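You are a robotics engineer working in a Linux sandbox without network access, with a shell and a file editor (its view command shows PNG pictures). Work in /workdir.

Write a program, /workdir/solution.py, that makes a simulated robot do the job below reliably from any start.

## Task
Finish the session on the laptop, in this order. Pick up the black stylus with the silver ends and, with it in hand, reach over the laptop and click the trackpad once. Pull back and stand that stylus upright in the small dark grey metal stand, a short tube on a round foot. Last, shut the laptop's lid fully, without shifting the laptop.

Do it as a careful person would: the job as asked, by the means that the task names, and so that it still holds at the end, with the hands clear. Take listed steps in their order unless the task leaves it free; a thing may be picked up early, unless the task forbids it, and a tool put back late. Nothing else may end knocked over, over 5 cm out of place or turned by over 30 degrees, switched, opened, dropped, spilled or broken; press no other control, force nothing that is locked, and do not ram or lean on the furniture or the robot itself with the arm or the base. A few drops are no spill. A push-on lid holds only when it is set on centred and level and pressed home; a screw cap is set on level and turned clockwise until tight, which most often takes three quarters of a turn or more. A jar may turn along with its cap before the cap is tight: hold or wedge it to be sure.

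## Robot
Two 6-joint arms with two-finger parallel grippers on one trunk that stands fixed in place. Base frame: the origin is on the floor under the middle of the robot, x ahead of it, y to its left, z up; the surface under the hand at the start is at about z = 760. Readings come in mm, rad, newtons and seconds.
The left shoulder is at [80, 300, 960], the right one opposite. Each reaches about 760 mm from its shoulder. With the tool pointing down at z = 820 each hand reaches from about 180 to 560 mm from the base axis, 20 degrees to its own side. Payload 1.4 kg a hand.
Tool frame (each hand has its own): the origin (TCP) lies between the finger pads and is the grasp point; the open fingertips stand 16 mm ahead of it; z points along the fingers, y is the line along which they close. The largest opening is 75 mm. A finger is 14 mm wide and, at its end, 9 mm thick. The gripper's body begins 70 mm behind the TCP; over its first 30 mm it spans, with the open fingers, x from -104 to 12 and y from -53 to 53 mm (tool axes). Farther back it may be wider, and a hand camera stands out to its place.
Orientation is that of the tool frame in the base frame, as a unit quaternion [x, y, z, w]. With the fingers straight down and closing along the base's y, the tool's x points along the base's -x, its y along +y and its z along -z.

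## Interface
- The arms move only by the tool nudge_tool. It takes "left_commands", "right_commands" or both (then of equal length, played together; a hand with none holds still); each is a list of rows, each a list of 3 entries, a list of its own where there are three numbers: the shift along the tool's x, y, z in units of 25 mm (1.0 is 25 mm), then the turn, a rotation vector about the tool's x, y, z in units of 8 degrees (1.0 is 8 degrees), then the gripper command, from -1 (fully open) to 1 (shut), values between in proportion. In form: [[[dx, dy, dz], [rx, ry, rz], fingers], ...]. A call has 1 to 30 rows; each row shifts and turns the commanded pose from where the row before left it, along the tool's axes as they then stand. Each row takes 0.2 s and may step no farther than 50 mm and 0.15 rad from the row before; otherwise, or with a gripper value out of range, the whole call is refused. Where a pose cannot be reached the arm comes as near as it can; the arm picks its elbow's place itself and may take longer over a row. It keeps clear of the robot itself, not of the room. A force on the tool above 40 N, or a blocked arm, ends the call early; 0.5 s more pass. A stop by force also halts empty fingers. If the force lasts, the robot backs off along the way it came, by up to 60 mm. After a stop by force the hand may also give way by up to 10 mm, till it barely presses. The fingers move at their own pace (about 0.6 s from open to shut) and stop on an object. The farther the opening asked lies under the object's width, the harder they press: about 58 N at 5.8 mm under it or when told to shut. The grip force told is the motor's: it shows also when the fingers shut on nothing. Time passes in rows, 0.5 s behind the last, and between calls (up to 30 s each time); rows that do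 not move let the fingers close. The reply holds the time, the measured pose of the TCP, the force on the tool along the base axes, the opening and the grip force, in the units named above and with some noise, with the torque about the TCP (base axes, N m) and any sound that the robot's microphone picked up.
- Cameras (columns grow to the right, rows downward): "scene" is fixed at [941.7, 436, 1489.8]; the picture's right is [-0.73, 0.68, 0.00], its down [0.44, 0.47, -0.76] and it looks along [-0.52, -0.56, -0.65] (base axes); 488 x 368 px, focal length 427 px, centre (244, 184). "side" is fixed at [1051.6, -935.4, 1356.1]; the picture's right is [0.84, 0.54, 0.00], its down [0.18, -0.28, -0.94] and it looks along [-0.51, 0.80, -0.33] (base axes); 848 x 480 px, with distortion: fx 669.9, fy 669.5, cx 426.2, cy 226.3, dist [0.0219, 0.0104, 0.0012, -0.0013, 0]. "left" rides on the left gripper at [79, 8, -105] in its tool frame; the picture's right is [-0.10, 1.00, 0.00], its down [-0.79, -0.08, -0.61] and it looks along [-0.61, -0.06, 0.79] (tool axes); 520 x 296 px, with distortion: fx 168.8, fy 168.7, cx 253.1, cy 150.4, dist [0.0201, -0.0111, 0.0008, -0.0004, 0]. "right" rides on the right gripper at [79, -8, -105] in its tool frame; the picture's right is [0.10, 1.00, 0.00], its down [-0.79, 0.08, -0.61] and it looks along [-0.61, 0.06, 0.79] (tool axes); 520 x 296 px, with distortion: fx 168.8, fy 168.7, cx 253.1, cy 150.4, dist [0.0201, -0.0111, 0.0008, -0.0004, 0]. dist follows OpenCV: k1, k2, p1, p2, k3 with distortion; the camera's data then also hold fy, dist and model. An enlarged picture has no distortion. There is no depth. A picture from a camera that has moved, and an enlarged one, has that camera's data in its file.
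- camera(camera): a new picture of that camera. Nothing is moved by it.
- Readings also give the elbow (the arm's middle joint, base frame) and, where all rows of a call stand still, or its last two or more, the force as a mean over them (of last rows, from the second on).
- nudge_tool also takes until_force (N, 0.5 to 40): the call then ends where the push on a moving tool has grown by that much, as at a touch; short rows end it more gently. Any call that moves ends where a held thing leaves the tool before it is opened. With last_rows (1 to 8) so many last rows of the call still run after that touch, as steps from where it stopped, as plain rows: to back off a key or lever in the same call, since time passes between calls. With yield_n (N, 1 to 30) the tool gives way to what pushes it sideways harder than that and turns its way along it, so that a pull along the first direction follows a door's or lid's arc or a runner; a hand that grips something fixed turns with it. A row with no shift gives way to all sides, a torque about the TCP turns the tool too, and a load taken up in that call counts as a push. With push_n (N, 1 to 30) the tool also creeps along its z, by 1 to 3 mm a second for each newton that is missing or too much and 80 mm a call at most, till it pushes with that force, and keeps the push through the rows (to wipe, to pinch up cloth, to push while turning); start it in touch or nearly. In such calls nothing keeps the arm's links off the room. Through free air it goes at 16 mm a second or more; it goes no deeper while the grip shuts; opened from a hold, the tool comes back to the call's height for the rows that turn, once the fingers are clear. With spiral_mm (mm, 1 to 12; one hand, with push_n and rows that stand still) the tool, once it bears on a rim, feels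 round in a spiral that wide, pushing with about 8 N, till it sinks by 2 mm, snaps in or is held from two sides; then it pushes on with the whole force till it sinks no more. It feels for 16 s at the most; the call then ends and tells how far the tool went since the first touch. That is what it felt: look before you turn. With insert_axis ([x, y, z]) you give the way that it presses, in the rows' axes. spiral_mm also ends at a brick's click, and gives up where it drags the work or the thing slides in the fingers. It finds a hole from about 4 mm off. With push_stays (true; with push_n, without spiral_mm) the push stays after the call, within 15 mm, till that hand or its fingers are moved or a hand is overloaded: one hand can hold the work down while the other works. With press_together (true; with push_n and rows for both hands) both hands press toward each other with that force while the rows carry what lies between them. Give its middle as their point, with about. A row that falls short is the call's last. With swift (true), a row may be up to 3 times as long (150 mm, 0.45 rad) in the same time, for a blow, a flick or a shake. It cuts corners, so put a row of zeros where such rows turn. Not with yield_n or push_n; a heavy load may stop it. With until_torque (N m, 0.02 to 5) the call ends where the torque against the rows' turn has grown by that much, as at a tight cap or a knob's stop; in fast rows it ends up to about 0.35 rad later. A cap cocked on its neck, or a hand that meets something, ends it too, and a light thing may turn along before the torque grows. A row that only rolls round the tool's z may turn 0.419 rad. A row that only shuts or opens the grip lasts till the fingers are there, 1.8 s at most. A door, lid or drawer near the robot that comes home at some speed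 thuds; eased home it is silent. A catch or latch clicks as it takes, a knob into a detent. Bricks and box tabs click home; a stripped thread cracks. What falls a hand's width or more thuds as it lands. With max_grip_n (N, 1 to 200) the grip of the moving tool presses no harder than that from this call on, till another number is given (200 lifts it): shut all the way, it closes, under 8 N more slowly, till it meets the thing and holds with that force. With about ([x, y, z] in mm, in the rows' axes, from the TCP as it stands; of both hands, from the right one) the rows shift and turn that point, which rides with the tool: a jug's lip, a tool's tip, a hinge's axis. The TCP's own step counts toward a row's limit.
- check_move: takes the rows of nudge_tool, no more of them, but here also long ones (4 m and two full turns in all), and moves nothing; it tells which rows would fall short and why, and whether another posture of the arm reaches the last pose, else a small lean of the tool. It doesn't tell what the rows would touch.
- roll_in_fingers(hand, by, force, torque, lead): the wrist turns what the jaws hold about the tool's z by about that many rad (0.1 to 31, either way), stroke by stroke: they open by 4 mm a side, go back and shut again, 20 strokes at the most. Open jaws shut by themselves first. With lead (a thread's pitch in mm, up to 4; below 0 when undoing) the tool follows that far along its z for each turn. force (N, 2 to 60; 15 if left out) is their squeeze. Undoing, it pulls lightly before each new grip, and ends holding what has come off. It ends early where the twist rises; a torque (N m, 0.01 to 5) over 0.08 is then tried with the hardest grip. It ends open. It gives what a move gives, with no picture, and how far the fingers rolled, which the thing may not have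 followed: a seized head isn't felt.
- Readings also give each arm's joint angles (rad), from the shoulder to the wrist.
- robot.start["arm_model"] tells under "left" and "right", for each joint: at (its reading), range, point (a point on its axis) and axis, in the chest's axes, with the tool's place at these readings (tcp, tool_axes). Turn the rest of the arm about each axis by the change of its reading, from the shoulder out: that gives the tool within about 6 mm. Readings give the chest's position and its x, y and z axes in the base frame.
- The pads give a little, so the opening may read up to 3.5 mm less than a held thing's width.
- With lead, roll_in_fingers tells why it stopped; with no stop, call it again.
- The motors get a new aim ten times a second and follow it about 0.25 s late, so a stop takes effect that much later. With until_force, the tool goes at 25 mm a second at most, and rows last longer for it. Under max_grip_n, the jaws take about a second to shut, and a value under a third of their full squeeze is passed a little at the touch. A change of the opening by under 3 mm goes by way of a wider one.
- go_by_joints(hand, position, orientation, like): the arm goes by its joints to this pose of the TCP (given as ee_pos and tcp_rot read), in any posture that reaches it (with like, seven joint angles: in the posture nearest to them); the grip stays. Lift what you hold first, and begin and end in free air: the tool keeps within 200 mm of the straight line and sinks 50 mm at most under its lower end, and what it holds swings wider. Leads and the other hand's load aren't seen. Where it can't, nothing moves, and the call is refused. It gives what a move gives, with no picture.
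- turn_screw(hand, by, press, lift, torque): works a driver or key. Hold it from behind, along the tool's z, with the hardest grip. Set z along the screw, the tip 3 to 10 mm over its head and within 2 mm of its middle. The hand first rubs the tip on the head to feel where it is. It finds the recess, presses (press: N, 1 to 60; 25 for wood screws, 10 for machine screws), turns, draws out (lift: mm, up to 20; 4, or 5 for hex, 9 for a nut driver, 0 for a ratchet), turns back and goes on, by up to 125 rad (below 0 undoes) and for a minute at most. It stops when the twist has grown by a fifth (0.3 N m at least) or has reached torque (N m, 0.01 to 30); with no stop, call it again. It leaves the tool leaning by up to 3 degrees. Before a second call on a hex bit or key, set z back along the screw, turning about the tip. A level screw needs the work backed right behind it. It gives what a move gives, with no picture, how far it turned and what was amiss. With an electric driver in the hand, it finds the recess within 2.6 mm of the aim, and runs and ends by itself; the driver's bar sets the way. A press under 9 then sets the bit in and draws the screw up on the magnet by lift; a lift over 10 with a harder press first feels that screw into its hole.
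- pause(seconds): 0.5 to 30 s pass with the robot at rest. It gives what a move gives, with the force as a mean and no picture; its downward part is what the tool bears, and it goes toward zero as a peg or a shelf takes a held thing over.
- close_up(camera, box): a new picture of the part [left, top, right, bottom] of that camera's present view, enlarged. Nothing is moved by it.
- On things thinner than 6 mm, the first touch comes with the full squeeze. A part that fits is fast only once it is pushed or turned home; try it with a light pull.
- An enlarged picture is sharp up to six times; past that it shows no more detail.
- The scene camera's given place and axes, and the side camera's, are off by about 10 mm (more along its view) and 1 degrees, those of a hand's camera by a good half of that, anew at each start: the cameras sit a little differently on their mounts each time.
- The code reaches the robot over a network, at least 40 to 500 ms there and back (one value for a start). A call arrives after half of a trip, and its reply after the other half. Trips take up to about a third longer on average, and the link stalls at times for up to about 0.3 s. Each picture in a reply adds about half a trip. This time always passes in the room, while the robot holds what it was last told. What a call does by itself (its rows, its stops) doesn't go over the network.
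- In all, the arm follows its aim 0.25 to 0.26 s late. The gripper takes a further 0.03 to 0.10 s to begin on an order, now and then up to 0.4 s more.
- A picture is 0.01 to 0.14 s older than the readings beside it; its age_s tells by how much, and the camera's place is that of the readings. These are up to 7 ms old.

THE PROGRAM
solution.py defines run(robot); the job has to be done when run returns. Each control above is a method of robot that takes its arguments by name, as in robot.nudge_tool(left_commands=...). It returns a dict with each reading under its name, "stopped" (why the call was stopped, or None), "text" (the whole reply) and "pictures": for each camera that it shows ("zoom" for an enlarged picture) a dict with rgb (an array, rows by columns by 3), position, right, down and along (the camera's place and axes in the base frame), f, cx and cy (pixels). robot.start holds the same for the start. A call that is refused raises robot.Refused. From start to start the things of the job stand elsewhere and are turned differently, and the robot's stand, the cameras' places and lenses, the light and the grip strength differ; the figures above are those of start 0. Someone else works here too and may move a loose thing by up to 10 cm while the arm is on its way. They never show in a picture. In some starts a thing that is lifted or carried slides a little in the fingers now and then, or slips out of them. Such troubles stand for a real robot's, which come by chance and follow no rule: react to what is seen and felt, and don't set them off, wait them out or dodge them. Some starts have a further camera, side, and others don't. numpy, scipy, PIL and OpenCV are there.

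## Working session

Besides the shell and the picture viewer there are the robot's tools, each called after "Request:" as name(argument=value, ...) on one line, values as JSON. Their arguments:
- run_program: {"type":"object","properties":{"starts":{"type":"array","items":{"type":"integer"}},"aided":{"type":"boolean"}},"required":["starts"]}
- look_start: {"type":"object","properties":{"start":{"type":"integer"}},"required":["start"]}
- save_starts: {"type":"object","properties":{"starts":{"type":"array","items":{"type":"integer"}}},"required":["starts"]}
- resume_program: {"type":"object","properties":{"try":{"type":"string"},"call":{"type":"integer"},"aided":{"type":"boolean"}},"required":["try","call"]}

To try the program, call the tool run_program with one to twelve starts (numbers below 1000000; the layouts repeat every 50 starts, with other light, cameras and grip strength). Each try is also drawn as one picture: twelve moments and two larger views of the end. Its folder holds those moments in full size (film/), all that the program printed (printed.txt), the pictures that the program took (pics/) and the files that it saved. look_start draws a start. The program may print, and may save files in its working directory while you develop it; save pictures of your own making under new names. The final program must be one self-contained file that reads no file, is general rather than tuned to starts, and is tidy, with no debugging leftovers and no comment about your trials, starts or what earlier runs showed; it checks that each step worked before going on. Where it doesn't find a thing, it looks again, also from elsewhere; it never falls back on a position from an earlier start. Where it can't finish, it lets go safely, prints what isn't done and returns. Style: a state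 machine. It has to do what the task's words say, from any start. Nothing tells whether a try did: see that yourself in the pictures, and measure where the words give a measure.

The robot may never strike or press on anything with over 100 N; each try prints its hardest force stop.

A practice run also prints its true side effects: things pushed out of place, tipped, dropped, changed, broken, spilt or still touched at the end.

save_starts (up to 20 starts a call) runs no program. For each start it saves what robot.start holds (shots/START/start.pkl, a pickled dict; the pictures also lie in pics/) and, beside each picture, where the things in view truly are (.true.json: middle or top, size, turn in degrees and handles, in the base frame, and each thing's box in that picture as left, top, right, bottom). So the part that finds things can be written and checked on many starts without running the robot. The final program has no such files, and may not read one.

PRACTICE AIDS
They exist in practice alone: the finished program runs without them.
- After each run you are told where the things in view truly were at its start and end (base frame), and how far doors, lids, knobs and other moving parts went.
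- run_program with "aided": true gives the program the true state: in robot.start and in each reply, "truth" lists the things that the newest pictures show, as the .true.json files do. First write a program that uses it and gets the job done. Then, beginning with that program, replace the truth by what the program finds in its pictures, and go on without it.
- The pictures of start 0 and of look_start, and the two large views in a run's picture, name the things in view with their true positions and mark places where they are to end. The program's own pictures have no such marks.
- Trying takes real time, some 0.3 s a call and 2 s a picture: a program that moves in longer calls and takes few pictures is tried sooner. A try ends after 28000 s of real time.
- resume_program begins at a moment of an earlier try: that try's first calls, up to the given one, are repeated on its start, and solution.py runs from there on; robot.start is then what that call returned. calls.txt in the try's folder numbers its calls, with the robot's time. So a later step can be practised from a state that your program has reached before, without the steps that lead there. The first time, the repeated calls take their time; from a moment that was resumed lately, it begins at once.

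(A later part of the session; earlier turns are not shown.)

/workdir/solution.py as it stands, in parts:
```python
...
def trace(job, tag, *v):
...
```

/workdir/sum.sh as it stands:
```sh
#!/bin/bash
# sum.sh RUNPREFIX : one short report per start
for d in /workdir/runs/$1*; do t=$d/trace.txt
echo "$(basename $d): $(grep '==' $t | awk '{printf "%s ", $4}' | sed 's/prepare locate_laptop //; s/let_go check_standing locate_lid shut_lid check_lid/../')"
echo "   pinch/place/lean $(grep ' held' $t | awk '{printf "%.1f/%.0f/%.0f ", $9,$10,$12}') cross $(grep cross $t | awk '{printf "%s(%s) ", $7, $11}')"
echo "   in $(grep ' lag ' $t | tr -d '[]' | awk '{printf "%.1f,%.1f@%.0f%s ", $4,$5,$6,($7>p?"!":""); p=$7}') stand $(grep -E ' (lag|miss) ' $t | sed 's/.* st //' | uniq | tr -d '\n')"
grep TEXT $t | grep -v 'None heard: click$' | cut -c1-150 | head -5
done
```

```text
truly, at the end (base frame, mm): stylus middle [554.0, 247.0, 829.0], turned 126.0 degrees; trackpad middle [435.0, -150.0, 768.0], slid to -0.0 (shut 0.0, open 1.0); stylus stand top [556.0, 243.0, 768.0], turned -82.0 degrees; laptop lid middle [498.0, -150.0, 774.0], turned to -0.0 degrees (shut 0.0, open 105.0); left arrow key middle [492.0, -240.0, 771.0], slid to -0.0 (shut 0.0, open 1.0); right shift key middle [516.0, -267.0, 771.0], slid to -0.0 (shut 0.0, open 1.0); right ctrl key middle [497.0, -221.0, 771.0], slid to -0.0 (shut 0.0, open 1.0); slash key middle [516.0, -236.0, 771.0], slid to -0.0 (shut 0.0, open 1.0); menu key middle [497.0, -202.0, 771.0], slid to -0.0 (shut 0.0, open 1.0); enter key middle [535.0, -271.0, 772.0], slid to -0.0 (shut 0.0, open 1.0); full stop key middle [516.0, -217.0, 771.0], slid to -0.0 (shut 0.0, open 1.0); right alt key middle [497.0, -183.0, 771.0], slid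 to -0.0 (shut 0.0, open 1.0); quote key middle [535.0, -245.0, 772.0], slid to -0.0 (shut 0.0, open 1.0); comma key middle [516.0, -198.0, 771.0], slid to -0.0 (shut 0.0, open 1.0); semicolon key middle [535.0, -226.0, 772.0], slid to -0.0 (shut 0.0, open 1.0); stylus stand middle [556.0, 243.0, 785.0], turned -82.0 degrees
truly, parts that move: trackpad slides from 0 (shut) to 1 (open) mm: -0 at the start, -0 to 0.6 on the way, -0 at the end; laptop lid turns from 0 (shut) to 105 (open) degrees: 95.7 at the start, -0 to 95.7 on the way, -0 at the end; left arrow key slides from 0 (shut) to 1 (open) mm: -0 at the start, -0 to -0 on the way, -0 at the end; right shift key slides from 0 (shut) to 1 (open) mm: -0 at the start, -0 to -0 on the way, -0 at the end; right ctrl key slides from 0 (shut) to 1 (open) mm: -0 at the start, -0 to -0 on the way, -0 at the end; slash key slides from 0 (shut) to 1 (open) mm: -0 at the start, -0 to -0 on the way, -0 at the end; enter key slides from 0 (shut) to 1 (open) mm: -0 at the start, -0 to -0 on the way, -0 at the end; menu key slides from 0 (shut) to 1 (open) mm: -0 at the start, -0 to -0 on the way, -0 at the end
Done.

start 113: the program ran to its end; ended at 207 s after 129 calls; force stops 0; side effects: none; picture: runs/029_start113/film.png
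truly, at the start (base frame, mm): stylus middle [372.0, 170.0, 765.0], turned 130.0 degrees; trackpad middle [435.0, -150.0, 768.0], slid to -0.0 (shut 0.0, open 1.0); stylus stand top [460.0, 159.0, 768.0], turned 161.0 degrees; laptop lid middle [627.0, -150.0, 880.0], turned to 95.7 degrees (shut 0.0, open 105.0); right arrow key middle [492.0, -279.0, 771.0], slid to -0.0 (shut 0.0, open 1.0); down arrow key middle [492.0, -260.0, 771.0], slid to -0.0 (shut 0.0, open 1.0); left arrow key middle [492.0, -240.0, 771.0], slid to -0.0 (shut 0.0, open 1.0); right shift key middle [516.0, -267.0, 771.0], slid to -0.0 (shut 0.0, open 1.0); right ctrl key middle [497.0, -221.0, 771.0], slid to -0.0 (shut 0.0, open 1.0); slash key middle [516.0, -236.0, 771.0], slid to -0.0 (shut 0.0, open 1.0); menu key middle [497.0, -202.0, 771.0], slid to -0.0 (shut 0.0, open 1.0); enter key middle [535.0, -271.0, 772.0], slid to -0.0 (shut 0.0, open 1.0); full stop key middle [516.0, -217.0, 771.0], slid to -0.0 (shut 0.0, open 1.0); quote key middle [535.0, -245.0, 772.0], slid to -0.0 (shut 0.0, open 1.0); stylus stand middle [460.0, 159.0, 785.0], turned 161.0 degrees; right alt key middle [497.0, -183.0, 771.0], slid to -0.0 (shut 0.0, open 1.0)
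truly, at the end (base frame, mm): stylus middle [461.0, 158.0, 829.0], turned -63.0 degrees; trackpad middle [435.0, -150.0, 768.0], slid to -0.0 (shut 0.0, open 1.0); stylus stand top [458.0, 159.0, 768.0], turned 160.0 degrees; laptop lid middle [498.0, -150.0, 774.0], turned to -0.0 degrees (shut 0.0, open 105.0); down arrow key middle [492.0, -260.0, 771.0], slid to -0.0 (shut 0.0, open 1.0); up arrow key middle [501.0, -260.0, 771.0], slid to -0.0 (shut 0.0, open 1.0); left arrow key middle [492.0, -240.0, 771.0], slid to -0.0 (shut 0.0, open 1.0); right shift key middle [516.0, -267.0, 771.0], slid to -0.0 (shut 0.0, open 1.0); right ctrl key middle [497.0, -221.0, 771.0], slid to -0.0 (shut 0.0, open 1.0); slash key middle [516.0, -236.0, 771.0], slid to -0.0 (shut 0.0, open 1.0); menu key middle [497.0, -202.0, 771.0], slid to -0.0 (shut 0.0, open 1.0); stylus stand middle [458.0, 159.0, 785.0], turned 160.0 degrees; enter key middle [535.0, -271.0, 772.0], slid to -0.0 (shut 0.0, open 1.0); full stop key middle [516.0, -217.0, 771.0], slid to -0.0 (shut 0.0, open 1.0); quote key middle [535.0, -245.0, 772.0], slid to -0.0 (shut 0.0, open 1.0); right alt key middle [497.0, -183.0, 771.0], slid to -0.0 (shut 0.0, open 1.0)
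truly, parts that move: trackpad slides from 0 (shut) to 1 (open) mm: -0 at the start, -0 to 0.6 on the way, -0 at the end; laptop lid turns from 0 (shut) to 105 (open) degrees: 95.7 at the start, -0 to 95.7 on the way, -0 at the end; right arrow key slides from 0 (shut) to 1 (open) mm: -0 at the start, -0 to -0 on the way, -0 at the end; down arrow key slides from 0 (shut) to 1 (open) mm: -0 at the start, -0 to -0 on the way, -0 at the end; left arrow key slides from 0 (shut) to 1 (open) mm: -0 at the start, -0 to -0 on the way, -0 at the end; right shift key slides from 0 (shut) to 1 (open) mm: -0 at the start, -0 to -0 on the way, -0 at the end; right ctrl key slides from 0 (shut) to 1 (open) mm: -0 at the start, -0 to -0 on the way, -0 at the end; slash key slides from 0 (shut) to 1 (open) mm: -0 at the start, -0 to -0 on the way, -0 at the end
Done.

start 114: the program ran to its end; ended at 196 s after 119 calls; force stops 0; side effects: none; picture: runs/029_start114/film.png
truly, at the start (base frame, mm): stylus middle [280.0, 237.0, 765.0], turned 88.0 degrees; trackpad middle [385.0, -100.0, 768.0], slid to -0.0 (shut 0.0, open 1.0); stylus stand top [524.0, 197.0, 768.0], turned -162.0 degrees; laptop lid middle [577.0, -100.0, 880.0], turned to 95.7 degrees (shut 0.0, open 105.0); right arrow key middle [442.0, -229.0, 771.0], slid to -0.0 (shut 0.0, open 1.0); down arrow key middle [442.0, -210.0, 771.0], slid to -0.0 (shut 0.0, open 1.0); up arrow key middle [451.0, -210.0, 771.0], slid to -0.0 (shut 0.0, open 1.0); right shift key middle [466.0, -217.0, 771.0], slid to -0.0 (shut 0.0, open 1.0); enter key middle [485.0, -221.0, 772.0], slid to -0.0 (shut 0.0, open 1.0); left arrow key middle [442.0, -190.0, 771.0], slid to -0.0 (shut 0.0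, open 1.0); memory card middle [512.0, -258.0, 769.0], turned 0.0 degrees; backslash key middle [504.0, -229.0, 772.0], slid to -0.0 (shut 0.0, open 1.0); slash key middle [466.0, -186.0, 771.0], slid to -0.0 (shut 0.0, open 1.0); quote key middle [485.0, -195.0, 772.0], slid to -0.0 (shut 0.0, open 1.0); right ctrl key middle [447.0, -171.0, 771.0], slid to -0.0 (shut 0.0, open 1.0); right bracket key middle [504.0, -210.0, 772.0], slid to -0.0 (shut 0.0, open 1.0)
truly, at the end (base frame, mm): stylus middle [523.0, 201.0, 829.0], turned 125.0 degrees; trackpad middle [385.0, -100.0, 768.0], slid to -0.0 (shut 0.0, open 1.0); stylus stand top [524.0, 197.0, 768.0], turned -162.0 degrees; laptop lid middle [448.0, -100.0, 774.0], turned to -0.0 degrees (shut 0.0, open 105.0); right shift key middle [466.0, -217.0, 771.0], slid to -0.0 (shut 0.0, open 1.0); left arrow key middle [442.0, -190.0, 771.0], slid to -0.0 (shut 0.0, open 1.0); enter key middle [485.0, -221.0, 772.0], slid to -0.0 (shut 0.0, open 1.0); right ctrl key middle [447.0, -171.0, 771.0], slid to -0.0 (shut 0.0, open 1.0); slash key middle [466.0, -186.0, 771.0], slid to -0.0 (shut 0.0, open 1.0); memory card middle [511.0, -258.0, 769.0], turned 0.0 degrees; backslash key middle [504.0, -229.0, 772.0], slid to -0.0 (shut 0.0, open 1.0); quote key middle [485.0, -195.0, 772.0], slid to -0.0 (shut 0.0, open 1.0); right bracket key middle [504.0, -210.0, 772.0], slid to -0.0 (shut 0.0, open 1.0); menu key middle [447.0, -152.0, 771.0], slid to -0.0 (shut 0.0, open 1.0); full stop key middle [466.0, -167.0, 771.0], slid to -0.0 (shut 0.0, open 1.0); semicolon key middle [485.0, -176.0, 772.0], slid to -0.0 (shut 0.0, open 1.0)
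truly, parts that move: trackpad slides from 0 (shut) to 1 (open) mm: -0 at the start, -0 to 0.6 on the way, -0 at the end; laptop lid turns from 0 (shut) to 105 (open) degrees: 95.7 at the start, -0 to 95.7 on the way, -0 at the end; right arrow key slides from 0 (shut) to 1 (open) mm: -0 at the start, -0 to -0 on the way, -0 at the end; down arrow key slides from 0 (shut) to 1 (open) mm: -0 at the start, -0 to -0 on the way, -0 at the end; up arrow key slides from 0 (shut) to 1 (open) mm: -0 at the start, -0 to -0 on the way, -0 at the end; right shift key slides from 0 (shut) to 1 (open) mm: -0 at the start, -0 to -0 on the way, -0 at the end; enter key slides from 0 (shut) to 1 (open) mm: -0 at the start, -0 to -0 on the way, -0 at the end; left arrow key slides from 0 (shut) to 1 (open) mm: -0 at the start, -0 to -0 on the way, -0 at the end
Done.

start 117: the program ran to its end; ended at 153 s after 100 calls; force stops 0; side effects: none; picture: runs/029_start117/film.png
truly, at the start (base frame, mm): stylus middle [519.0, 266.0, 765.0], turned 78.0 degrees; trackpad middle [435.0, -100.0, 768.0], slid to -0.0 (shut 0.0, open 1.0); stylus stand top [621.0, 196.0, 768.0], turned -168.0 degrees; laptop lid middle [627.0, -100.0, 880.0], turned to 95.7 degrees (shut 0.0, open 105.0); down arrow key middle [492.0, -210.0, 771.0], slid to -0.0 (shut 0.0, open 1.0); right shift key middle [516.0, -217.0, 771.0], slid to -0.0 (shut 0.0, open 1.0); left arrow key middle [492.0, -190.0, 771.0], slid to -0.0 (shut 0.0, open 1.0); enter key middle [535.0, -221.0, 772.0], slid to -0.0 (shut 0.0, open 1.0); right ctrl key middle [497.0, -171.0, 771.0], slid to -0.0 (shut 0.0, open 1.0); slash key middle [516.0, -186.0, 771.0], slid to -0.0 (shut 0.0, open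 1.0); memory card middle [562.0, -258.0, 769.0], turned 0.0 degrees; backslash key middle [554.0, -229.0, 772.0], slid to -0.0 (shut 0.0, open 1.0); quote key middle [535.0, -195.0, 772.0], slid to -0.0 (shut 0.0, open 1.0); full stop key middle [516.0, -167.0, 771.0], slid to -0.0 (shut 0.0, open 1.0); menu key middle [497.0, -152.0, 771.0], slid to -0.0 (shut 0.0, open 1.0); right bracket key middle [554.0, -210.0, 772.0], slid to -0.0 (shut 0.0, open 1.0)
truly, at the end (base frame, mm): stylus middle [619.0, 199.0, 829.0], turned 132.0 degrees; trackpad middle [435.0, -100.0, 768.0], slid to -0.0 (shut 0.0, open 1.0); stylus stand top [621.0, 196.0, 768.0], turned -168.0 degrees; laptop lid middle [498.0, -100.0, 774.0], turned to -0.0 degrees (shut 0.0, open 105.0); left arrow key middle [492.0, -190.0, 771.0], slid to -0.0 (shut 0.0, open 1.0); right shift key middle [516.0, -217.0, 771.0], slid to -0.0 (shut 0.0, open 1.0); enter key middle [535.0, -221.0, 772.0], slid to -0.0 (shut 0.0, open 1.0); right ctrl key middle [497.0, -171.0, 771.0], slid to -0.0 (shut 0.0, open 1.0); slash key middle [516.0, -186.0, 771.0], slid to -0.0 (shut 0.0, open 1.0); memory card middle [561.0, -258.0, 769.0], turned 0.0 degrees; backslash key middle [554.0, -229.0, 772.0], slid to -0.0 (shut 0.0, open 1.0); quote key middle [535.0, -195.0, 772.0], slid to -0.0 (shut 0.0, open 1.0); menu key middle [497.0, -152.0, 771.0], slid to -0.0 (shut 0.0, open 1.0); full stop key middle [516.0, -167.0, 771.0], slid to -0.0 (shut 0.0, open 1.0); right bracket key middle [554.0, -210.0, 772.0], slid to -0.0 (shut 0.0, open 1.0); semicolon key middle [535.0, -176.0, 772.0], slid to -0.0 (shut 0.0, open 1.0)
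truly, parts that move: trackpad slides from 0 (shut) to 1 (open) mm: -0 at the start, -0 to 0.6 on the way, -0 at the end; laptop lid turns from 0 (shut) to 105 (open) degrees: 95.7 at the start, -0 to 95.7 on the way, -0 at the end; down arrow key slides from 0 (shut) to 1 (open) mm: -0 at the start, -0 to -0 on the way, -0 at the end; right shift key slides from 0 (shut) to 1 (open) mm: -0 at the start, -0 to -0 on the way, -0 at the end; left arrow key slides from 0 (shut) to 1 (open) mm: -0 at the start, -0 to -0 on the way, -0 at the end; enter key slides from 0 (shut) to 1 (open) mm: -0 at the start, -0 to -0 on the way, -0 at the end; right ctrl key slides from 0 (shut) to 1 (open) mm: -0 at the start, -0 to -0 on the way, -0 at the end; slash key slides from 0 (shut) to 1 (open) mm: -0 at the start, -0 to -0 on the way, -0 at the end
Done.

start 119: the program ran to its end; ended at 159 s after 97 calls; force stops 0; side effects: none; picture: runs/029_start119/film.png
truly, at the start (base frame, mm): stylus middle [386.0, 176.0, 765.0], turned -108.0 degrees; trackpad middle [485.0, -100.0, 768.0], slid to -0.0 (shut 0.0, open 1.0); stylus stand top [581.0, 249.0, 768.0], turned 140.0 degrees; laptop lid middle [677.0, -100.0, 880.0], turned to 95.7 degrees (shut 0.0, open 105.0); stylus stand middle [581.0, 249.0, 785.0], turned 140.0 degrees; right shift key middle [566.0, -217.0, 771.0], slid to -0.0 (shut 0.0, open 1.0); right ctrl key middle [547.0, -171.0, 771.0], slid to -0.0 (shut 0.0, open 1.0); enter key middle [585.0, -221.0, 772.0], slid to -0.0 (shut 0.0, open 1.0); slash key middle [566.0, -186.0, 771.0], slid to -0.0 (shut 0.0, open 1.0); menu key middle [547.0, -152.0, 771.0], slid to -0.0 (shut 0.0, open 1.0); quote key middle [585.0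, -195.0, 772.0], slid to -0.0 (shut 0.0, open 1.0); full stop key middle [566.0, -167.0, 771.0], slid to -0.0 (shut 0.0, open 1.0); backslash key middle [604.0, -229.0, 772.0], slid to -0.0 (shut 0.0, open 1.0); memory card middle [612.0, -258.0, 769.0], turned 0.0 degrees; right alt key middle [547.0, -133.0, 771.0], slid to -0.0 (shut 0.0, open 1.0); semicolon key middle [585.0, -176.0, 772.0], slid to -0.0 (shut 0.0, open 1.0)
truly, at the end (base frame, mm): stylus middle [580.0, 254.0, 829.0], turned 111.0 degrees; trackpad middle [485.0, -100.0, 768.0], slid to -0.0 (shut 0.0, open 1.0); stylus stand top [581.0, 249.0, 768.0], turned 140.0 degrees; laptop lid middle [548.0, -100.0, 774.0], turned to -0.0 degrees (shut 0.0, open 105.0); down arrow key middle [542.0, -210.0, 771.0], slid to -0.0 (shut 0.0, open 1.0); stylus stand middle [581.0, 249.0, 785.0], turned 140.0 degrees; left arrow key middle [542.0, -190.0, 771.0], slid to -0.0 (shut 0.0, open 1.0); right shift key middle [566.0, -217.0, 771.0], slid to -0.0 (shut 0.0, open 1.0); right ctrl key middle [547.0, -171.0, 771.0], slid to -0.0 (shut 0.0, open 1.0); slash key middle [566.0, -186.0, 771.0], slid to -0.0 (shut 0.0, open 1.0); enter key middle [585.0, -221.0, 772.0], slid to -0.0 (shut 0.0, open 1.0); menu key middle [547.0, -152.0, 771.0], slid to -0.0 (shut 0.0, open 1.0); full stop key middle [566.0, -167.0, 771.0], slid to -0.0 (shut 0.0, open 1.0); quote key middle [585.0, -195.0, 772.0], slid to -0.0 (shut 0.0, open 1.0); backslash key middle [604.0, -229.0, 772.0], slid to -0.0 (shut 0.0, open 1.0); memory card middle [611.0, -258.0, 769.0], turned 0.0 degrees
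truly, parts that move: trackpad slides from 0 (shut) to 1 (open) mm: -0 at the start, -0 to 0.6 on the way, -0 at the end; laptop lid turns from 0 (shut) to 105 (open) degrees: 95.7 at the start, -0 to 95.7 on the way, -0 at the end; right shift key slides from 0 (shut) to 1 (open) mm: -0 at the start, -0 to -0 on the way, -0 at the end; right ctrl key slides from 0 (shut) to 1 (open) mm: -0 at the start, -0 to -0 on the way, -0 at the end; enter key slides from 0 (shut) to 1 (open) mm: -0 at the start, -0 to -0 on the way, -0 at the end; slash key slides from 0 (shut) to 1 (open) mm: -0 at the start, -0 to -0 on the way, -0 at the end; menu key slides from 0 (shut) to 1 (open) mm: -0 at the start, -0 to -0 on the way, -0 at the end; quote key slides from 0 (shut) to 1 (open) mm: -0 at the start, -0 to -0 on the way, -0 at the end
Done.

start 120: the program ran to its end; ended at 177 s after 95 calls; force stops 0; side effects: none; picture: runs/029_start120/film.png
truly, at the start (base frame, mm): stylus middle [404.0, 291.0, 765.0], turned 108.0 degrees; trackpad middle [435.0, -100.0, 768.0], slid to -0.0 (shut 0.0, open 1.0); stylus stand top [524.0, 239.0, 768.0], turned 32.0 degrees; laptop lid middle [627.0, -100.0, 880.0], turned to 95.7 degrees (shut 0.0, open 105.0); stylus stand middle [524.0, 239.0, 785.0], turned 32.0 degrees; right shift key middle [516.0, -217.0, 771.0], slid to -0.0 (shut 0.0, open 1.0); enter key middle [535.0, -221.0, 772.0], slid to -0.0 (shut 0.0, open 1.0); right ctrl key middle [497.0, -171.0, 771.0], slid to -0.0 (shut 0.0, open 1.0); slash key middle [516.0, -186.0, 771.0], slid to -0.0 (shut 0.0, open 1.0); memory card middle [562.0, -258.0, 769.0], turned 0.0 degrees; backslash key middle [554.0, -229.0, 772.0],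 slid to -0.0 (shut 0.0, open 1.0); quote key middle [535.0, -195.0, 772.0], slid to -0.0 (shut 0.0, open 1.0); menu key middle [497.0, -152.0, 771.0], slid to -0.0 (shut 0.0, open 1.0); full stop key middle [516.0, -167.0, 771.0], slid to -0.0 (shut 0.0, open 1.0); right bracket key middle [554.0, -210.0, 772.0], slid to -0.0 (shut 0.0, open 1.0); semicolon key middle [535.0, -176.0, 772.0], slid to -0.0 (shut 0.0, open 1.0)
truly, at the end (base frame, mm): stylus middle [522.0, 240.0, 829.0], turned -175.0 degrees; trackpad middle [435.0, -100.0, 768.0], slid to -0.0 (shut 0.0, open 1.0); stylus stand top [524.0, 239.0, 768.0], turned 32.0 degrees; laptop lid middle [498.0, -100.0, 774.0], turned to -0.0 degrees (shut 0.0, open 105.0); left arrow key middle [492.0, -190.0, 771.0], slid to -0.0 (shut 0.0, open 1.0); right shift key middle [516.0, -217.0, 771.0], slid to -0.0 (shut 0.0, open 1.0); stylus stand middle [524.0, 239.0, 785.0], turned 32.0 degrees; enter key middle [535.0, -221.0, 772.0], slid to -0.0 (shut 0.0, open 1.0); right ctrl key middle [497.0, -171.0, 771.0], slid to -0.0 (shut 0.0, open 1.0); slash key middle [516.0, -186.0, 771.0], slid to -0.0 (shut 0.0, open 1.0); memory card middle [561.0, -258.0, 769.0], turned 0.0 degrees; quote key middle [535.0, -195.0, 772.0], slid to -0.0 (shut 0.0, open 1.0); menu key middle [497.0, -152.0, 771.0], slid to -0.0 (shut 0.0, open 1.0); full stop key middle [516.0, -167.0, 771.0], slid to -0.0 (shut 0.0, open 1.0); right bracket key middle [554.0, -210.0, 772.0], slid to -0.0 (shut 0.0, open 1.0); semicolon key middle [535.0, -176.0, 772.0], slid to -0.0 (shut 0.0, open 1.0)
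truly, parts that move: trackpad slides from 0 (shut) to 1 (open) mm: -0 at the start, -0 to 0.6 on the way, -0 at the end; laptop lid turns from 0 (shut) to 105 (open) degrees: 95.7 at the start, -0 to 95.7 on the way, -0 at the end; right shift key slides from 0 (shut) to 1 (open) mm: -0 at the start, -0 to -0 on the way, -0 at the end; enter key slides from 0 (shut) to 1 (open) mm: -0 at the start, -0 to -0 on the way, -0 at the end; right ctrl key slides from 0 (shut) to 1 (open) mm: -0 at the start, -0 to -0 on the way, -0 at the end; slash key slides from 0 (shut) to 1 (open) mm: -0 at the start, -0 to -0 on the way, -0 at the end; backslash key slides from 0 (shut) to 1 (open) mm: -0 at the start, -0 to -0 on the way, -0 at the end; quote key slides from 0 (shut) to 1 (open) mm: -0 at the start, -0 to -0 on the way, -0 at the end
Done.
```

```bash
cd /workdir; ./sum.sh 029 | cut -c1-240
```

```text
029_start100: search pick_up lay_down pick_up click stow .. 
   pinch/place/lean 16.2/65/22 15.9/65/21 15.8/65/21 15.6/65/21 15.7/65/21  cross 0.91(0.96) 0.77(0.98) 
   in 0.2,0.2@3 -1.0,0.1@-4 -0.7,-0.3@-10 -0.6,0.2@-16 -0.3,-0.2@-24 0.0,-0.7@-30 1.0,-0.6@-37  stand [728.0 62.0]
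029_start101: search pick_up click stow let_go check_standing locate_lid shut_lid recover locate_lid shut_lid check_lid 
   pinch/place/lean 16.2/64/22 16.3/64/21 16.3/64/22 16.3/64/22 16.2/64/22  cross 0.37(0.77) 1.12(1.00) 
   in -0.3,-0.3@3 -0.6,-1.5@-3 -0.2,-1.0@-9 0.3,-0.1@-14 1.2,-0.3@-18 2.2,-1.9@-18! -0.7,-0.3@-22 -1.2,-0.5@-26 -0.9,0.2@-31 -0.9,0.1@-37  stand [649.0 261.0][649.0 260.0][648.0 261.0]
029_start103: search pick_up lay_down pick_up click stow let_go check_standing locate_lid shut_lid recover locate_lid shut_lid check_lid 
   pinch/place/lean 16.0/66/23 15.7/66/22 15.8/66/22 15.9/66/22 15.9/66/22  cross -0.10(0.96) 0.33(0.99) 
   in 1.4,-1.8@4 0.2,-0.9@1 -0.8,-0.5@-4 -0.5,-1.0@-9 0.4,-0.3@-13 0.7,0.1@-16 -0.0,0.1@-20 -0.3,-0.4@-26 -0.8,-0.7@-32 -0.8,0.0@-39  stand [744.0 209.0]
029_start104: search pick_up click stow .. 
   pinch/place/lean 16.4/63/23 16.3/63/22 16.4/63/23 16.3/63/23 16.4/63/23  cross 2.01(0.79) 0.94(1.00) 
   in 0.3,-0.6@3 -0.6,-0.0@-2 -0.1,-0.6@-6 0.4,-0.5@-11 -0.2,-0.6@-17 0.0,0.3@-22 0.0,-0.9@-26 -0.3,-0.3@-31 -0.1,-0.3@-37  stand [544.0 241.0]
029_start105: search pick_up click stow .. 
   pinch/place/lean 15.6/65/21 15.7/64/21 15.4/65/21 15.2/65/21 15.5/65/21  cross 0.53(0.78) 1.02(1.00) 
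   in 0.4,-1.2@2 -0.2,-0.6@-4 -0.6,-0.2@-9 -0.1,-0.7@-15 -0.5,-0.6@-20 -0.1,-0.5@-25 0.0,-0.5@-33 0.6,-0.6@-40  stand [551.0 308.0]
029_start106: search pick_up click stow .. 
   pinch/place/lean 16.4/65/22 16.6/65/21 16.6/65/21 16.5/65/21 16.5/65/21 16.5/65/21  cross 2.61(0.77) 1.00(1.00) 
   in -0.8,-0.8@3 -0.7,-0.4@-2 0.1,-0.0@-7 0.8,-1.1@-12 0.2,-0.4@-17 0.3,-0.5@-22 -0.1,-0.8@-27 -0.1,0.0@-32 -0.8,0.2@-38  stand [576.0 269.0]
029_start108: search pick_up click stow .. 
   pinch/place/lean 15.9/63/22 15.7/63/20 16.0/63/20 15.8/63/20 15.8/63/20  cross 0.97(0.97) 1.37(1.00) 
   in 0.6,-0.8@3 0.6,-1.0@-3 -0.3,-0.6@-8 0.0,-0.3@-13 -0.1,-0.3@-19 0.1,-0.6@-24 0.5,-0.1@-29 0.2,-0.0@-34 0.3,-1.6@-40  stand [556.0 243.0]
029_start113: search pick_up lay_down pick_up click stow .. 
   pinch/place/lean 16.8/63/23 17.4/62/24 17.1/62/24 17.2/62/24 17.2/62/24  cross 1.20(0.84) 0.70(0.98) 
   in 0.5,-0.3@2 1.6,-0.9@-4 0.3,-0.6@-10 0.4,-0.5@-15 2.2,-1.3@-17 2.5,-2.7@-17! -2.4,1.1@-22 -2.4,0.9@-27 -2.6,0.0@-33 -2.2,1.1@-40  stand [460.0 159.0][461.0 158.0][458.0 159.0]
029_start114: search pick_up click stow .. 
   pinch/place/lean 16.0/62/24 15.9/62/22 15.8/62/22 15.8/62/22 15.8/62/22  cross 0.32(0.79) 1.58(1.00) 
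   in 0.9,-1.0@3 -0.1,-0.6@-2 0.2,-0.4@-7 0.1,-0.9@-12 -0.8,-0.2@-17 -0.7,-0.4@-24 0.2,-0.6@-30 0.7,-0.3@-36  stand [524.0 197.0]
029_start117: search pick_up click stow .. 
   pinch/place/lean 17.8/63/21 17.9/63/20 18.0/63/21 17.9/63/21 18.1/63/21  cross 0.91(0.77) 0.54(0.93) 
   in 0.7,-0.2@4 0.2,-0.4@-2 -0.1,0.1@-6 -0.5,-0.2@-12 0.2,-0.3@-17 -0.1,-0.3@-23 0.2,0.1@-28 -0.2,0.5@-33 -0.9,-0.1@-40  stand [621.0 196.0]
029_start119: search pick_up click stow .. 
   pinch/place/lean 16.2/64/23 17.0/63/23 16.8/64/23 16.8/64/23 17.0/63/23  cross -1.23(0.83) 1.00(0.99) 
   in -0.2,-1.4@2 -0.3,-1.1@-4 -0.3,-0.9@-10 -0.3,-0.7@-15 0.2,-0.1@-21 -0.1,-0.4@-27 0.6,-0.2@-34 -0.3,-0.4@-40  stand [581.0 249.0]
029_start120: search pick_up click stow .. 
   pinch/place/lean 16.4/63/24 16.7/63/22 16.6/63/23 16.4/63/23 16.4/63/23  cross -0.14(0.95) 0.89(1.00) 
   in 0.7,0.5@2 -0.5,-0.5@-4 0.4,-0.8@-8 0.2,-0.2@-13 0.6,-0.7@-19 0.4,-0.4@-25 -0.7,-0.8@-30 -0.3,-0.2@-35  stand [524.0 239.0]
```

```bash
cd /workdir; for r in 022 023 024 025 027 028 029; do echo -n "$r: "; cat runs/${r}_*/trace.txt 2>/dev/null | grep cross | awk '{k=$4; if ($11>0.7 && ($9>0.5||$9<-0.5)) {s[k]+=$7; q[k]+=$7*$7; n[k]++}} END {for (k in s) printf "%s n=%d mean %.2f sd %.2f   ", k, n[k], s[k]/n[k], sqrt(q[k]/n[k]-(s[k]/n[k])^2); print ""}'; done; grep -h cross runs/029*/trace.txt | head -8; grep -n 'def mouth_outline' -A22 src/3_things.py; grep -n 'def fit_mouth' -A22 src/3_things.py; grep -n 'def stand_outline' -A18 src/3_things.py; grep -n '^[A-Z_, ]* = ' src/3_things.py
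```

```text
022: side n=8 mean 2.10 sd 0.29   scene n=6 mean 2.01 sd 0.29   
023: side n=5 mean 0.29 sd 0.22   scene n=5 mean 0.70 sd 0.40   
024: side n=6 mean -0.01 sd 0.18   scene n=6 mean 0.46 sd 0.39   
025: side n=3 mean 0.98 sd 0.21   scene n=1 mean 2.02 sd 0.00   
027: side n=14 mean 0.32 sd 0.92   scene n=10 mean 0.30 sd 0.85   
028: side n=5 mean 0.72 sd 0.37   scene n=4 mean 0.66 sd 0.26   
029: side n=11 mean 0.88 sd 0.27   scene n=5 mean 0.57 sd 0.57   
88 p28 cross scene depth err 0.91 cos 0.71 0.86 0.96
89 p29 cross side depth err 0.77 cos -0.95 0.87 0.98
64 p28 cross scene depth err 0.37 cos -0.50 0.52 0.77
65 p29 cross side depth err 1.12 cos 1.00 0.80 1.00
92 p30 cross scene depth err -0.10 cos 0.85 0.90 0.96
93 p31 cross side depth err 0.33 cos -0.78 0.78 0.99
57 p25 cross scene depth err 2.01 cos -0.46 0.68 0.79
58 p26 cross side depth err 0.94 cos -0.89 0.77 1.00
63:def mouth_outline(eye, _extra=0.0):
64-    # From low down, the ridge round the mouth hides the bore's near rim and the tube's far rim.
65-    low = eye[2] - STAND_HEIGHT < 0.7 * np.hypot(*eye[:2])
66-    ridge, bore, tube = (STAND_HEIGHT, 8.46), (48.6, 6.64), (48.6, 10.37)
67-    arcs = [(bore, 110, 250, 10, DARK), (ridge, -32, 32, 6, DARK) if low else (bore, -70, 70, 6, DARK),
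68-            (tube, -70, 70, 8, BRIGHT), (ridge if low else tube, 120, 240, 6, GREY)]
69-    return np.vstack([tube_flanks(eye, 33, 47, 9)] + [facing_arc(eye, *each) for each in arcs])
70-
71-
72-def stand_outline(eye, _extra=0.0):
73-    arcs = [((0.0, FOOT_RADIUS), -80, 80, 12, DARK),
74-            ((5.0, FOOT_RADIUS), 95, 130, 4, GREY), ((5.0, FOOT_RADIUS), -130, -95, 4, GREY)]
75-    return np.vstack([mouth_outline(eye), tube_flanks(eye, 22, 33, 4)] + [facing_arc(eye, *each) for each in arcs])
76-
77-
78-def band(eye, height, radius, outward, kind, count=6, width=40):
79-    """The near part of a ring round the stylus, where its colour changes."""
80-    edges = facing_arc(eye, (height, radius), -width, width, count, kind)
81-    edges[:, 6:9] = outward * UP
82-    return edges
83-
84-
85-def barrel(eye, low, high, count):
236:def fit_mouth(view, guess, slack):
237-    fit = Fit(view, mouth_outline, slide_onto(view, mouth_outline, guess, slack, gap=0.8),
238-              [5, 5, 5, 0.02, 0.02, 1e-4], (2, 1.5, 1, 0.7, 0.5), pivot=UP * STAND_HEIGHT)
239-    trace(None, "stand", fit.pose, fit.support, fit.seen)  # DEV
240-    return fit if fit.good(0.55, 0.33) else None
241-
242-
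243-def fit_filled_mouth(view, guess, support):
244-    """The mouth with the stylus in it. From so low down height and distance look alike, so the height is kept."""
245-    fit = Fit(view, mouth_outline, guess, [4, 4, 0.3, 0.01, 0.01, 1e-4], (3, 2, 1.5, 1, 0.7, 0.5),
246-              pivot=UP * STAND_HEIGHT)
247-    trace(None, "stand", fit.pose, fit.support, fit.seen)  # DEV
248-    return fit if fit.good(support, 0.2) else None
249-
250-
251-def stands_in(view, stand):
252-    """Whether the view shows the stylus upright in the stand and down on its floor."""
253-    holder = fit_stand(view, stand, 18)
254-    if holder is None:
255-        return False
256-    guess = slide_onto(view, standing_outline, shifted(holder.pose, STAND_FLOOR * UP), 6)
257-    fit = Fit(view, standing_outline, guess, [2, 2, 5, 0.07, 0.07, 1e-4], (4, 3, 2, 1.2, 0.8), pivot=40 * UP)
258-    tip, cap = apply(inverse(holder.pose) @ fit.pose, [0 * UP, STYLUS_LENGTH * UP])
72:def stand_outline(eye, _extra=0.0):
73-    arcs = [((0.0, FOOT_RADIUS), -80, 80, 12, DARK),
74-            ((5.0, FOOT_RADIUS), 95, 130, 4, GREY), ((5.0, FOOT_RADIUS), -130, -95, 4, GREY)]
75-    return np.vstack([mouth_outline(eye), tube_flanks(eye, 22, 33, 4)] + [facing_arc(eye, *each) for each in arcs])
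76-
77-
78-def band(eye, height, radius, outward, kind, count=6, width=40):
79-    """The near part of a ring round the stylus, where its colour changes."""
80-    edges = facing_arc(eye, (height, radius), -width, width, count, kind)
81-    edges[:, 6:9] = outward * UP
82-    return edges
83-
84-
85-def barrel(eye, low, high, count):
86-    return flanks(eye, (low, STYLUS_RADIUS), (high, STYLUS_RADIUS), DARK, count)
87-
88-
89-def nib(eye):
90-    """The rubber tip, and the borders of the silver cone behind it."""
5:DECK_FRONT, DECK_SLOPE, LAPTOP_HALF_WIDTH = -223.6, 0.029, 163.6
6:LID_LENGTH, LID_BACK, LID_OPEN = 224.0, 11.5, 96 * DEGREE
8:STYLUS_LENGTH, STYLUS_RADIUS, BARREL = 122.0, 4.65, (15.05, 88.3)
9:STYLUS_HULL = np.vstack([corners((-half, half), (-half, half), [z]) for half, z in ((3.5, -1.5), (6, 15), (6, 124))])
11:STAND_HEIGHT, STAND_FLOOR, FOOT_RADIUS = 50.0, 8.0, 24.0
13:FINGER_EDGES = np.array([((3.7, 40.5, 14.6), (3.6, 45.1, -10.3), (0, 1, 0)),
23:TRACKPAD = deck(-171.0, 0.0)
```

```bash
cd /workdir; python3 - <<'E'
import glob,re,numpy as np
rows=[]
for d in sorted(glob.glob('runs/02[2-9]_*')):
    try: T=open(d+'/trace.txt').read().splitlines()
    except: continue
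    cr=[l.split() for l in T if ' cross ' in l]
    side=[float(c[6]) for c in cr if c[3]=='side' and abs(float(c[8]))>.5 and float(c[10])>.7]
    lag=[l.replace('[',' ').replace(']',' ').split() for l in T if ' lag ' in l]
    if not lag: continue
    if any('REPEAT' in l for l in T): tag='R'
    else: tag=''
    st=max(int(l[6]) for l in lag)
    rows.append((d[5:8],d[14:]+tag,side[0] if side else np.nan,st))
for r in sorted(set(x[0] for x in rows)):
    print(r,' '.join('%s:%.1f%s'%(b,c,'!'*s) for a,b,c,s in rows if a==r))
E
grep -n 'BARREL\b.*=' out/solution_v1.py runs/02[3-9]*/solution.py | grep STYLUS_LENGTH | awk -F: '{print substr($1,6,3), $3}' | uniq
```

```text
022 17:2.2 19:2.5 20:2.5 21:1.9 22:2.0 23:1.6 24:1.8 25:2.2
023 22:0.2 25:0.4 26:0.5 29:-0.1!!!!!!!! 32:0.5!!!!!! 33:nan
024 29R:-0.1!! 32R:0.3! 35:-0.1 37:0.1!!!!!!!! 39:-0.1!!
025 13:0.7 14:1.0 34:1.2
027 102:0.8 107:0.2 109:1.0 110:1.0 111:1.1 112:0.9 115:-2.5 116:0.8 118:0.6 127:0.6 128:1.0 130:-0.2!
028 102:1.1! 110:1.0 115:0.4 116:1.0 130:0.2
029 100:0.8 101:1.1! 103:0.3 104:0.9 105:1.0 106:1.0 108:1.4 113:0.7! 114:nan 117:0.5 119:1.0 120:0.9
olu STYLUS_LENGTH, STYLUS_RADIUS, BARREL = 122.0, 4.65, (15.05, 88.3)
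023 STYLUS_LENGTH, STYLUS_RADIUS, BARREL = 122.0, 4.65, (14.95, 88.0)
024 STYLUS_LENGTH, STYLUS_RADIUS, BARREL = 122.0, 4.65, (14.95, 88.0)
025 STYLUS_LENGTH, STYLUS_RADIUS, BARREL = 122.0, 4.65, (15.05, 88.3)
026 STYLUS_LENGTH, STYLUS_RADIUS, BARREL = 122.0, 4.65, (15.05, 88.3)
027 STYLUS_LENGTH, STYLUS_RADIUS, BARREL = 122.0, 4.65, (15.05, 88.3)
028 STYLUS_LENGTH, STYLUS_RADIUS, BARREL = 122.0, 4.65, (15.05, 88.3)
029 STYLUS_LENGTH, STYLUS_RADIUS, BARREL = 122.0, 4.65, (15.05, 88.3)
```

```bash
cd /workdir; sed -n 1,135p src/3_things.py
```

```text
# ---------------------------------------------------------------- the things

# Laptop frame: origin on the table under the hinge's middle, x toward the back.
# Lid frame: origin on the hinge, the lid reaches along -x, z points out of its back.
DECK_FRONT, DECK_SLOPE, LAPTOP_HALF_WIDTH = -223.6, 0.029, 163.6
LID_LENGTH, LID_BACK, LID_OPEN = 224.0, 11.5, 96 * DEGREE
# Stylus frame: origin at the tip, z toward the cap.
STYLUS_LENGTH, STYLUS_RADIUS, BARREL = 122.0, 4.65, (15.05, 88.3)
STYLUS_HULL = np.vstack([corners((-half, half), (-half, half), [z]) for half, z in ((3.5, -1.5), (6, 15), (6, 124))])
# Stand frame: origin under the middle of the foot, z up.
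STAND_HEIGHT, STAND_FLOOR, FOOT_RADIUS = 50.0, 8.0, 24.0
# Outline of an open finger as the hand's camera sees it, in the tool frame: from, to, outward.
FINGER_EDGES = np.array([((3.7, 40.5, 14.6), (3.6, 45.1, -10.3), (0, 1, 0)),
                         ((3.4, 38.2, 16.2), (3.4, 40.4, 17.2), (0, 0, 1)),
                         ((3.1, 37.6, 16.2), (-6.6, 37.6, 16.1), (0, -1, 0)),
                         ((-8.7, 37.6, 14.5), (-19.9, 37.6, 2.0), (0, -1, 0))])


def deck(x, y):
    return np.array([x, y, 13.5 + DECK_SLOPE * x])


TRACKPAD = deck(-171.0, 0.0)


def lid_frame(opened):
    return frame(rotation([0, opened - DECK_SLOPE, 0]), [0, 0, 9.0])


def laptop_outline(_eye, opened):
    """The keyboard's, the deck's and the lit screen's borders."""
    base = [segment(deck(-122.5, -130), deck(-122.5, 130), (-1, 0, 0), DARK, 16),
            segment(deck(-14.8, -115), deck(-14.8, 115), (1, 0, 0), DARK, 10),
            segment(deck(DECK_FRONT, -150), deck(DECK_FRONT, 150), (-1, 0, 0), GREY, 14)]
    screen = [segment((-24.9, -140, 6.4), (-24.9, 140, 6.4), (1, 0, 0), BLUE, 16),
              segment((-203.6, -140, 6.4), (-203.6, 140, 6.4), (-1, 0, 0), BLUE, 16)]
    for side in (1, -1):
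        rim = side * LAPTOP_HALF_WIDTH
        base += [segment(deck(-120, side * 138), deck(-30, side * 138), (0, side, 0), DARK, 7),
                 segment(deck(-205, rim), deck(-30, rim), (0, side, 0), GREY, 10)]
        screen += [segment((-30, side * 143.7, 6.4), (-190, side * 143.7, 6.4), (0, side, 0), BLUE, 12)]
    return np.vstack(base + [moved(np.vstack(screen), lid_frame(opened))])


def lid_outline(_eye, opened):
    """The rim of the lid, for when it is nearly shut."""
    rim = [segment((-LID_LENGTH, -140, 6), (-LID_LENGTH, 140, 6), (-1, 0, 0), GREY, 16),
           segment((0, -140, 9), (0, 140, 9), (1, 0, 0), GREY, 10)]
    rim += [segment((-205, side * LAPTOP_HALF_WIDTH, 6), (-20, side * LAPTOP_HALF_WIDTH, 6), (0, side, 0), GREY, 10)
            for side in (1, -1)]
    return moved(np.vstack(rim), lid_frame(opened))


def facing_arc(eye, ring, first, last, count, kind):
    """Edge samples on a (height, radius) ring, from first to last degrees round from the side that faces eye."""
    return arc(*ring, yaw_of(eye) + np.linspace(first, last, count) * DEGREE, kind)


def tube_flanks(eye, low, high, count):
    return flanks(eye, *((height, 12.85 - 0.0528 * height) for height in (low, high)), DARK, count)


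def mouth_outline(eye, _extra=0.0):
    # From low down, the ridge round the mouth hides the bore's near rim and the tube's far rim.
    low = eye[2] - STAND_HEIGHT < 0.7 * np.hypot(*eye[:2])
    ridge, bore, tube = (STAND_HEIGHT, 8.46), (48.6, 6.64), (48.6, 10.37)
    arcs = [(bore, 110, 250, 10, DARK), (ridge, -32, 32, 6, DARK) if low else (bore, -70, 70, 6, DARK),
            (tube, -70, 70, 8, BRIGHT), (ridge if low else tube, 120, 240, 6, GREY)]
    return np.vstack([tube_flanks(eye, 33, 47, 9)] + [facing_arc(eye, *each) for each in arcs])


def stand_outline(eye, _extra=0.0):
    arcs = [((0.0, FOOT_RADIUS), -80, 80, 12, DARK),
            ((5.0, FOOT_RADIUS), 95, 130, 4, GREY), ((5.0, FOOT_RADIUS), -130, -95, 4, GREY)]
    return np.vstack([mouth_outline(eye), tube_flanks(eye, 22, 33, 4)] + [facing_arc(eye, *each) for each in arcs])


def band(eye, height, radius, outward, kind, count=6, width=40):
    """The near part of a ring round the stylus, where its colour changes."""
    edges = facing_arc(eye, (height, radius), -width, width, count, kind)
    edges[:, 6:9] = outward * UP
    return edges


def barrel(eye, low, high, count):
    return flanks(eye, (low, STYLUS_RADIUS), (high, STYLUS_RADIUS), DARK, count)


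def nib(eye):
    """The rubber tip, and the borders of the silver cone behind it."""
    sight = unit(eye - 3.0 * UP)
    side = unit(np.cross(UP, sight))
    angles = np.linspace(-70, 70, 7)[:, None] * DEGREE
    outward = np.cos(angles) * np.cross(side, sight) + np.sin(angles) * side
    dome = np.column_stack([3.0 * (UP + outward), np.cross(sight, outward), outward, np.full(7, DARK)])
    return np.vstack([dome, band(eye, 3.1, 3.0, 1, DARK, 4), band(eye, BARREL[0], STYLUS_RADIUS, -1, DARK, 8)])


def lying_outline(eye, _extra=0.0):
    return np.vstack([nib(eye), barrel(eye, 19, 84, 14), band(eye, BARREL[1], STYLUS_RADIUS, 1, DARK, 10),
                      flanks(eye, (92, 4.8), (118, 4.8), GREY, 3)])


def held_outline(eye, bleed):
    """The front part of the stylus, and the barrel's far end that shows between the fingers.

    Blur makes black things look thinner, by bleed mm a side.
    """
    edges = np.vstack([nib(eye), barrel(eye, 18, 48, 14), band(eye, BARREL[1], STYLUS_RADIUS, 1, DARK, 7, 25)])
    edges[:, :3] -= bleed * edges[:, 6:9]
    return edges


def standing_outline(eye, _extra=0.0):
    return np.vstack([barrel(eye, 50, 84, 12), band(eye, BARREL[1], STYLUS_RADIUS, 1, DARK)])


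def fingers_outline(_eye, _extra=0.0):
    return np.vstack([segment(*(edge * [1, side, 1]), DARK, 6) for edge in FINGER_EDGES for side in (1, -1)])


def lying_stylus(middle, yaw):
    """The stylus's pose with its cap toward yaw."""
    z = heading(yaw)
    return frame(np.column_stack([UP, np.cross(z, UP), z]), middle - z * STYLUS_LENGTH / 2)


def middle_of(stylus):
    return apply(stylus, UP * STYLUS_LENGTH / 2)


def levelled_stand(stand):
    """The upright stand that has its mouth where this one has."""
    return frame(np.eye(3), apply(stand, STAND_HEIGHT * UP) - STAND_HEIGHT * UP)
```

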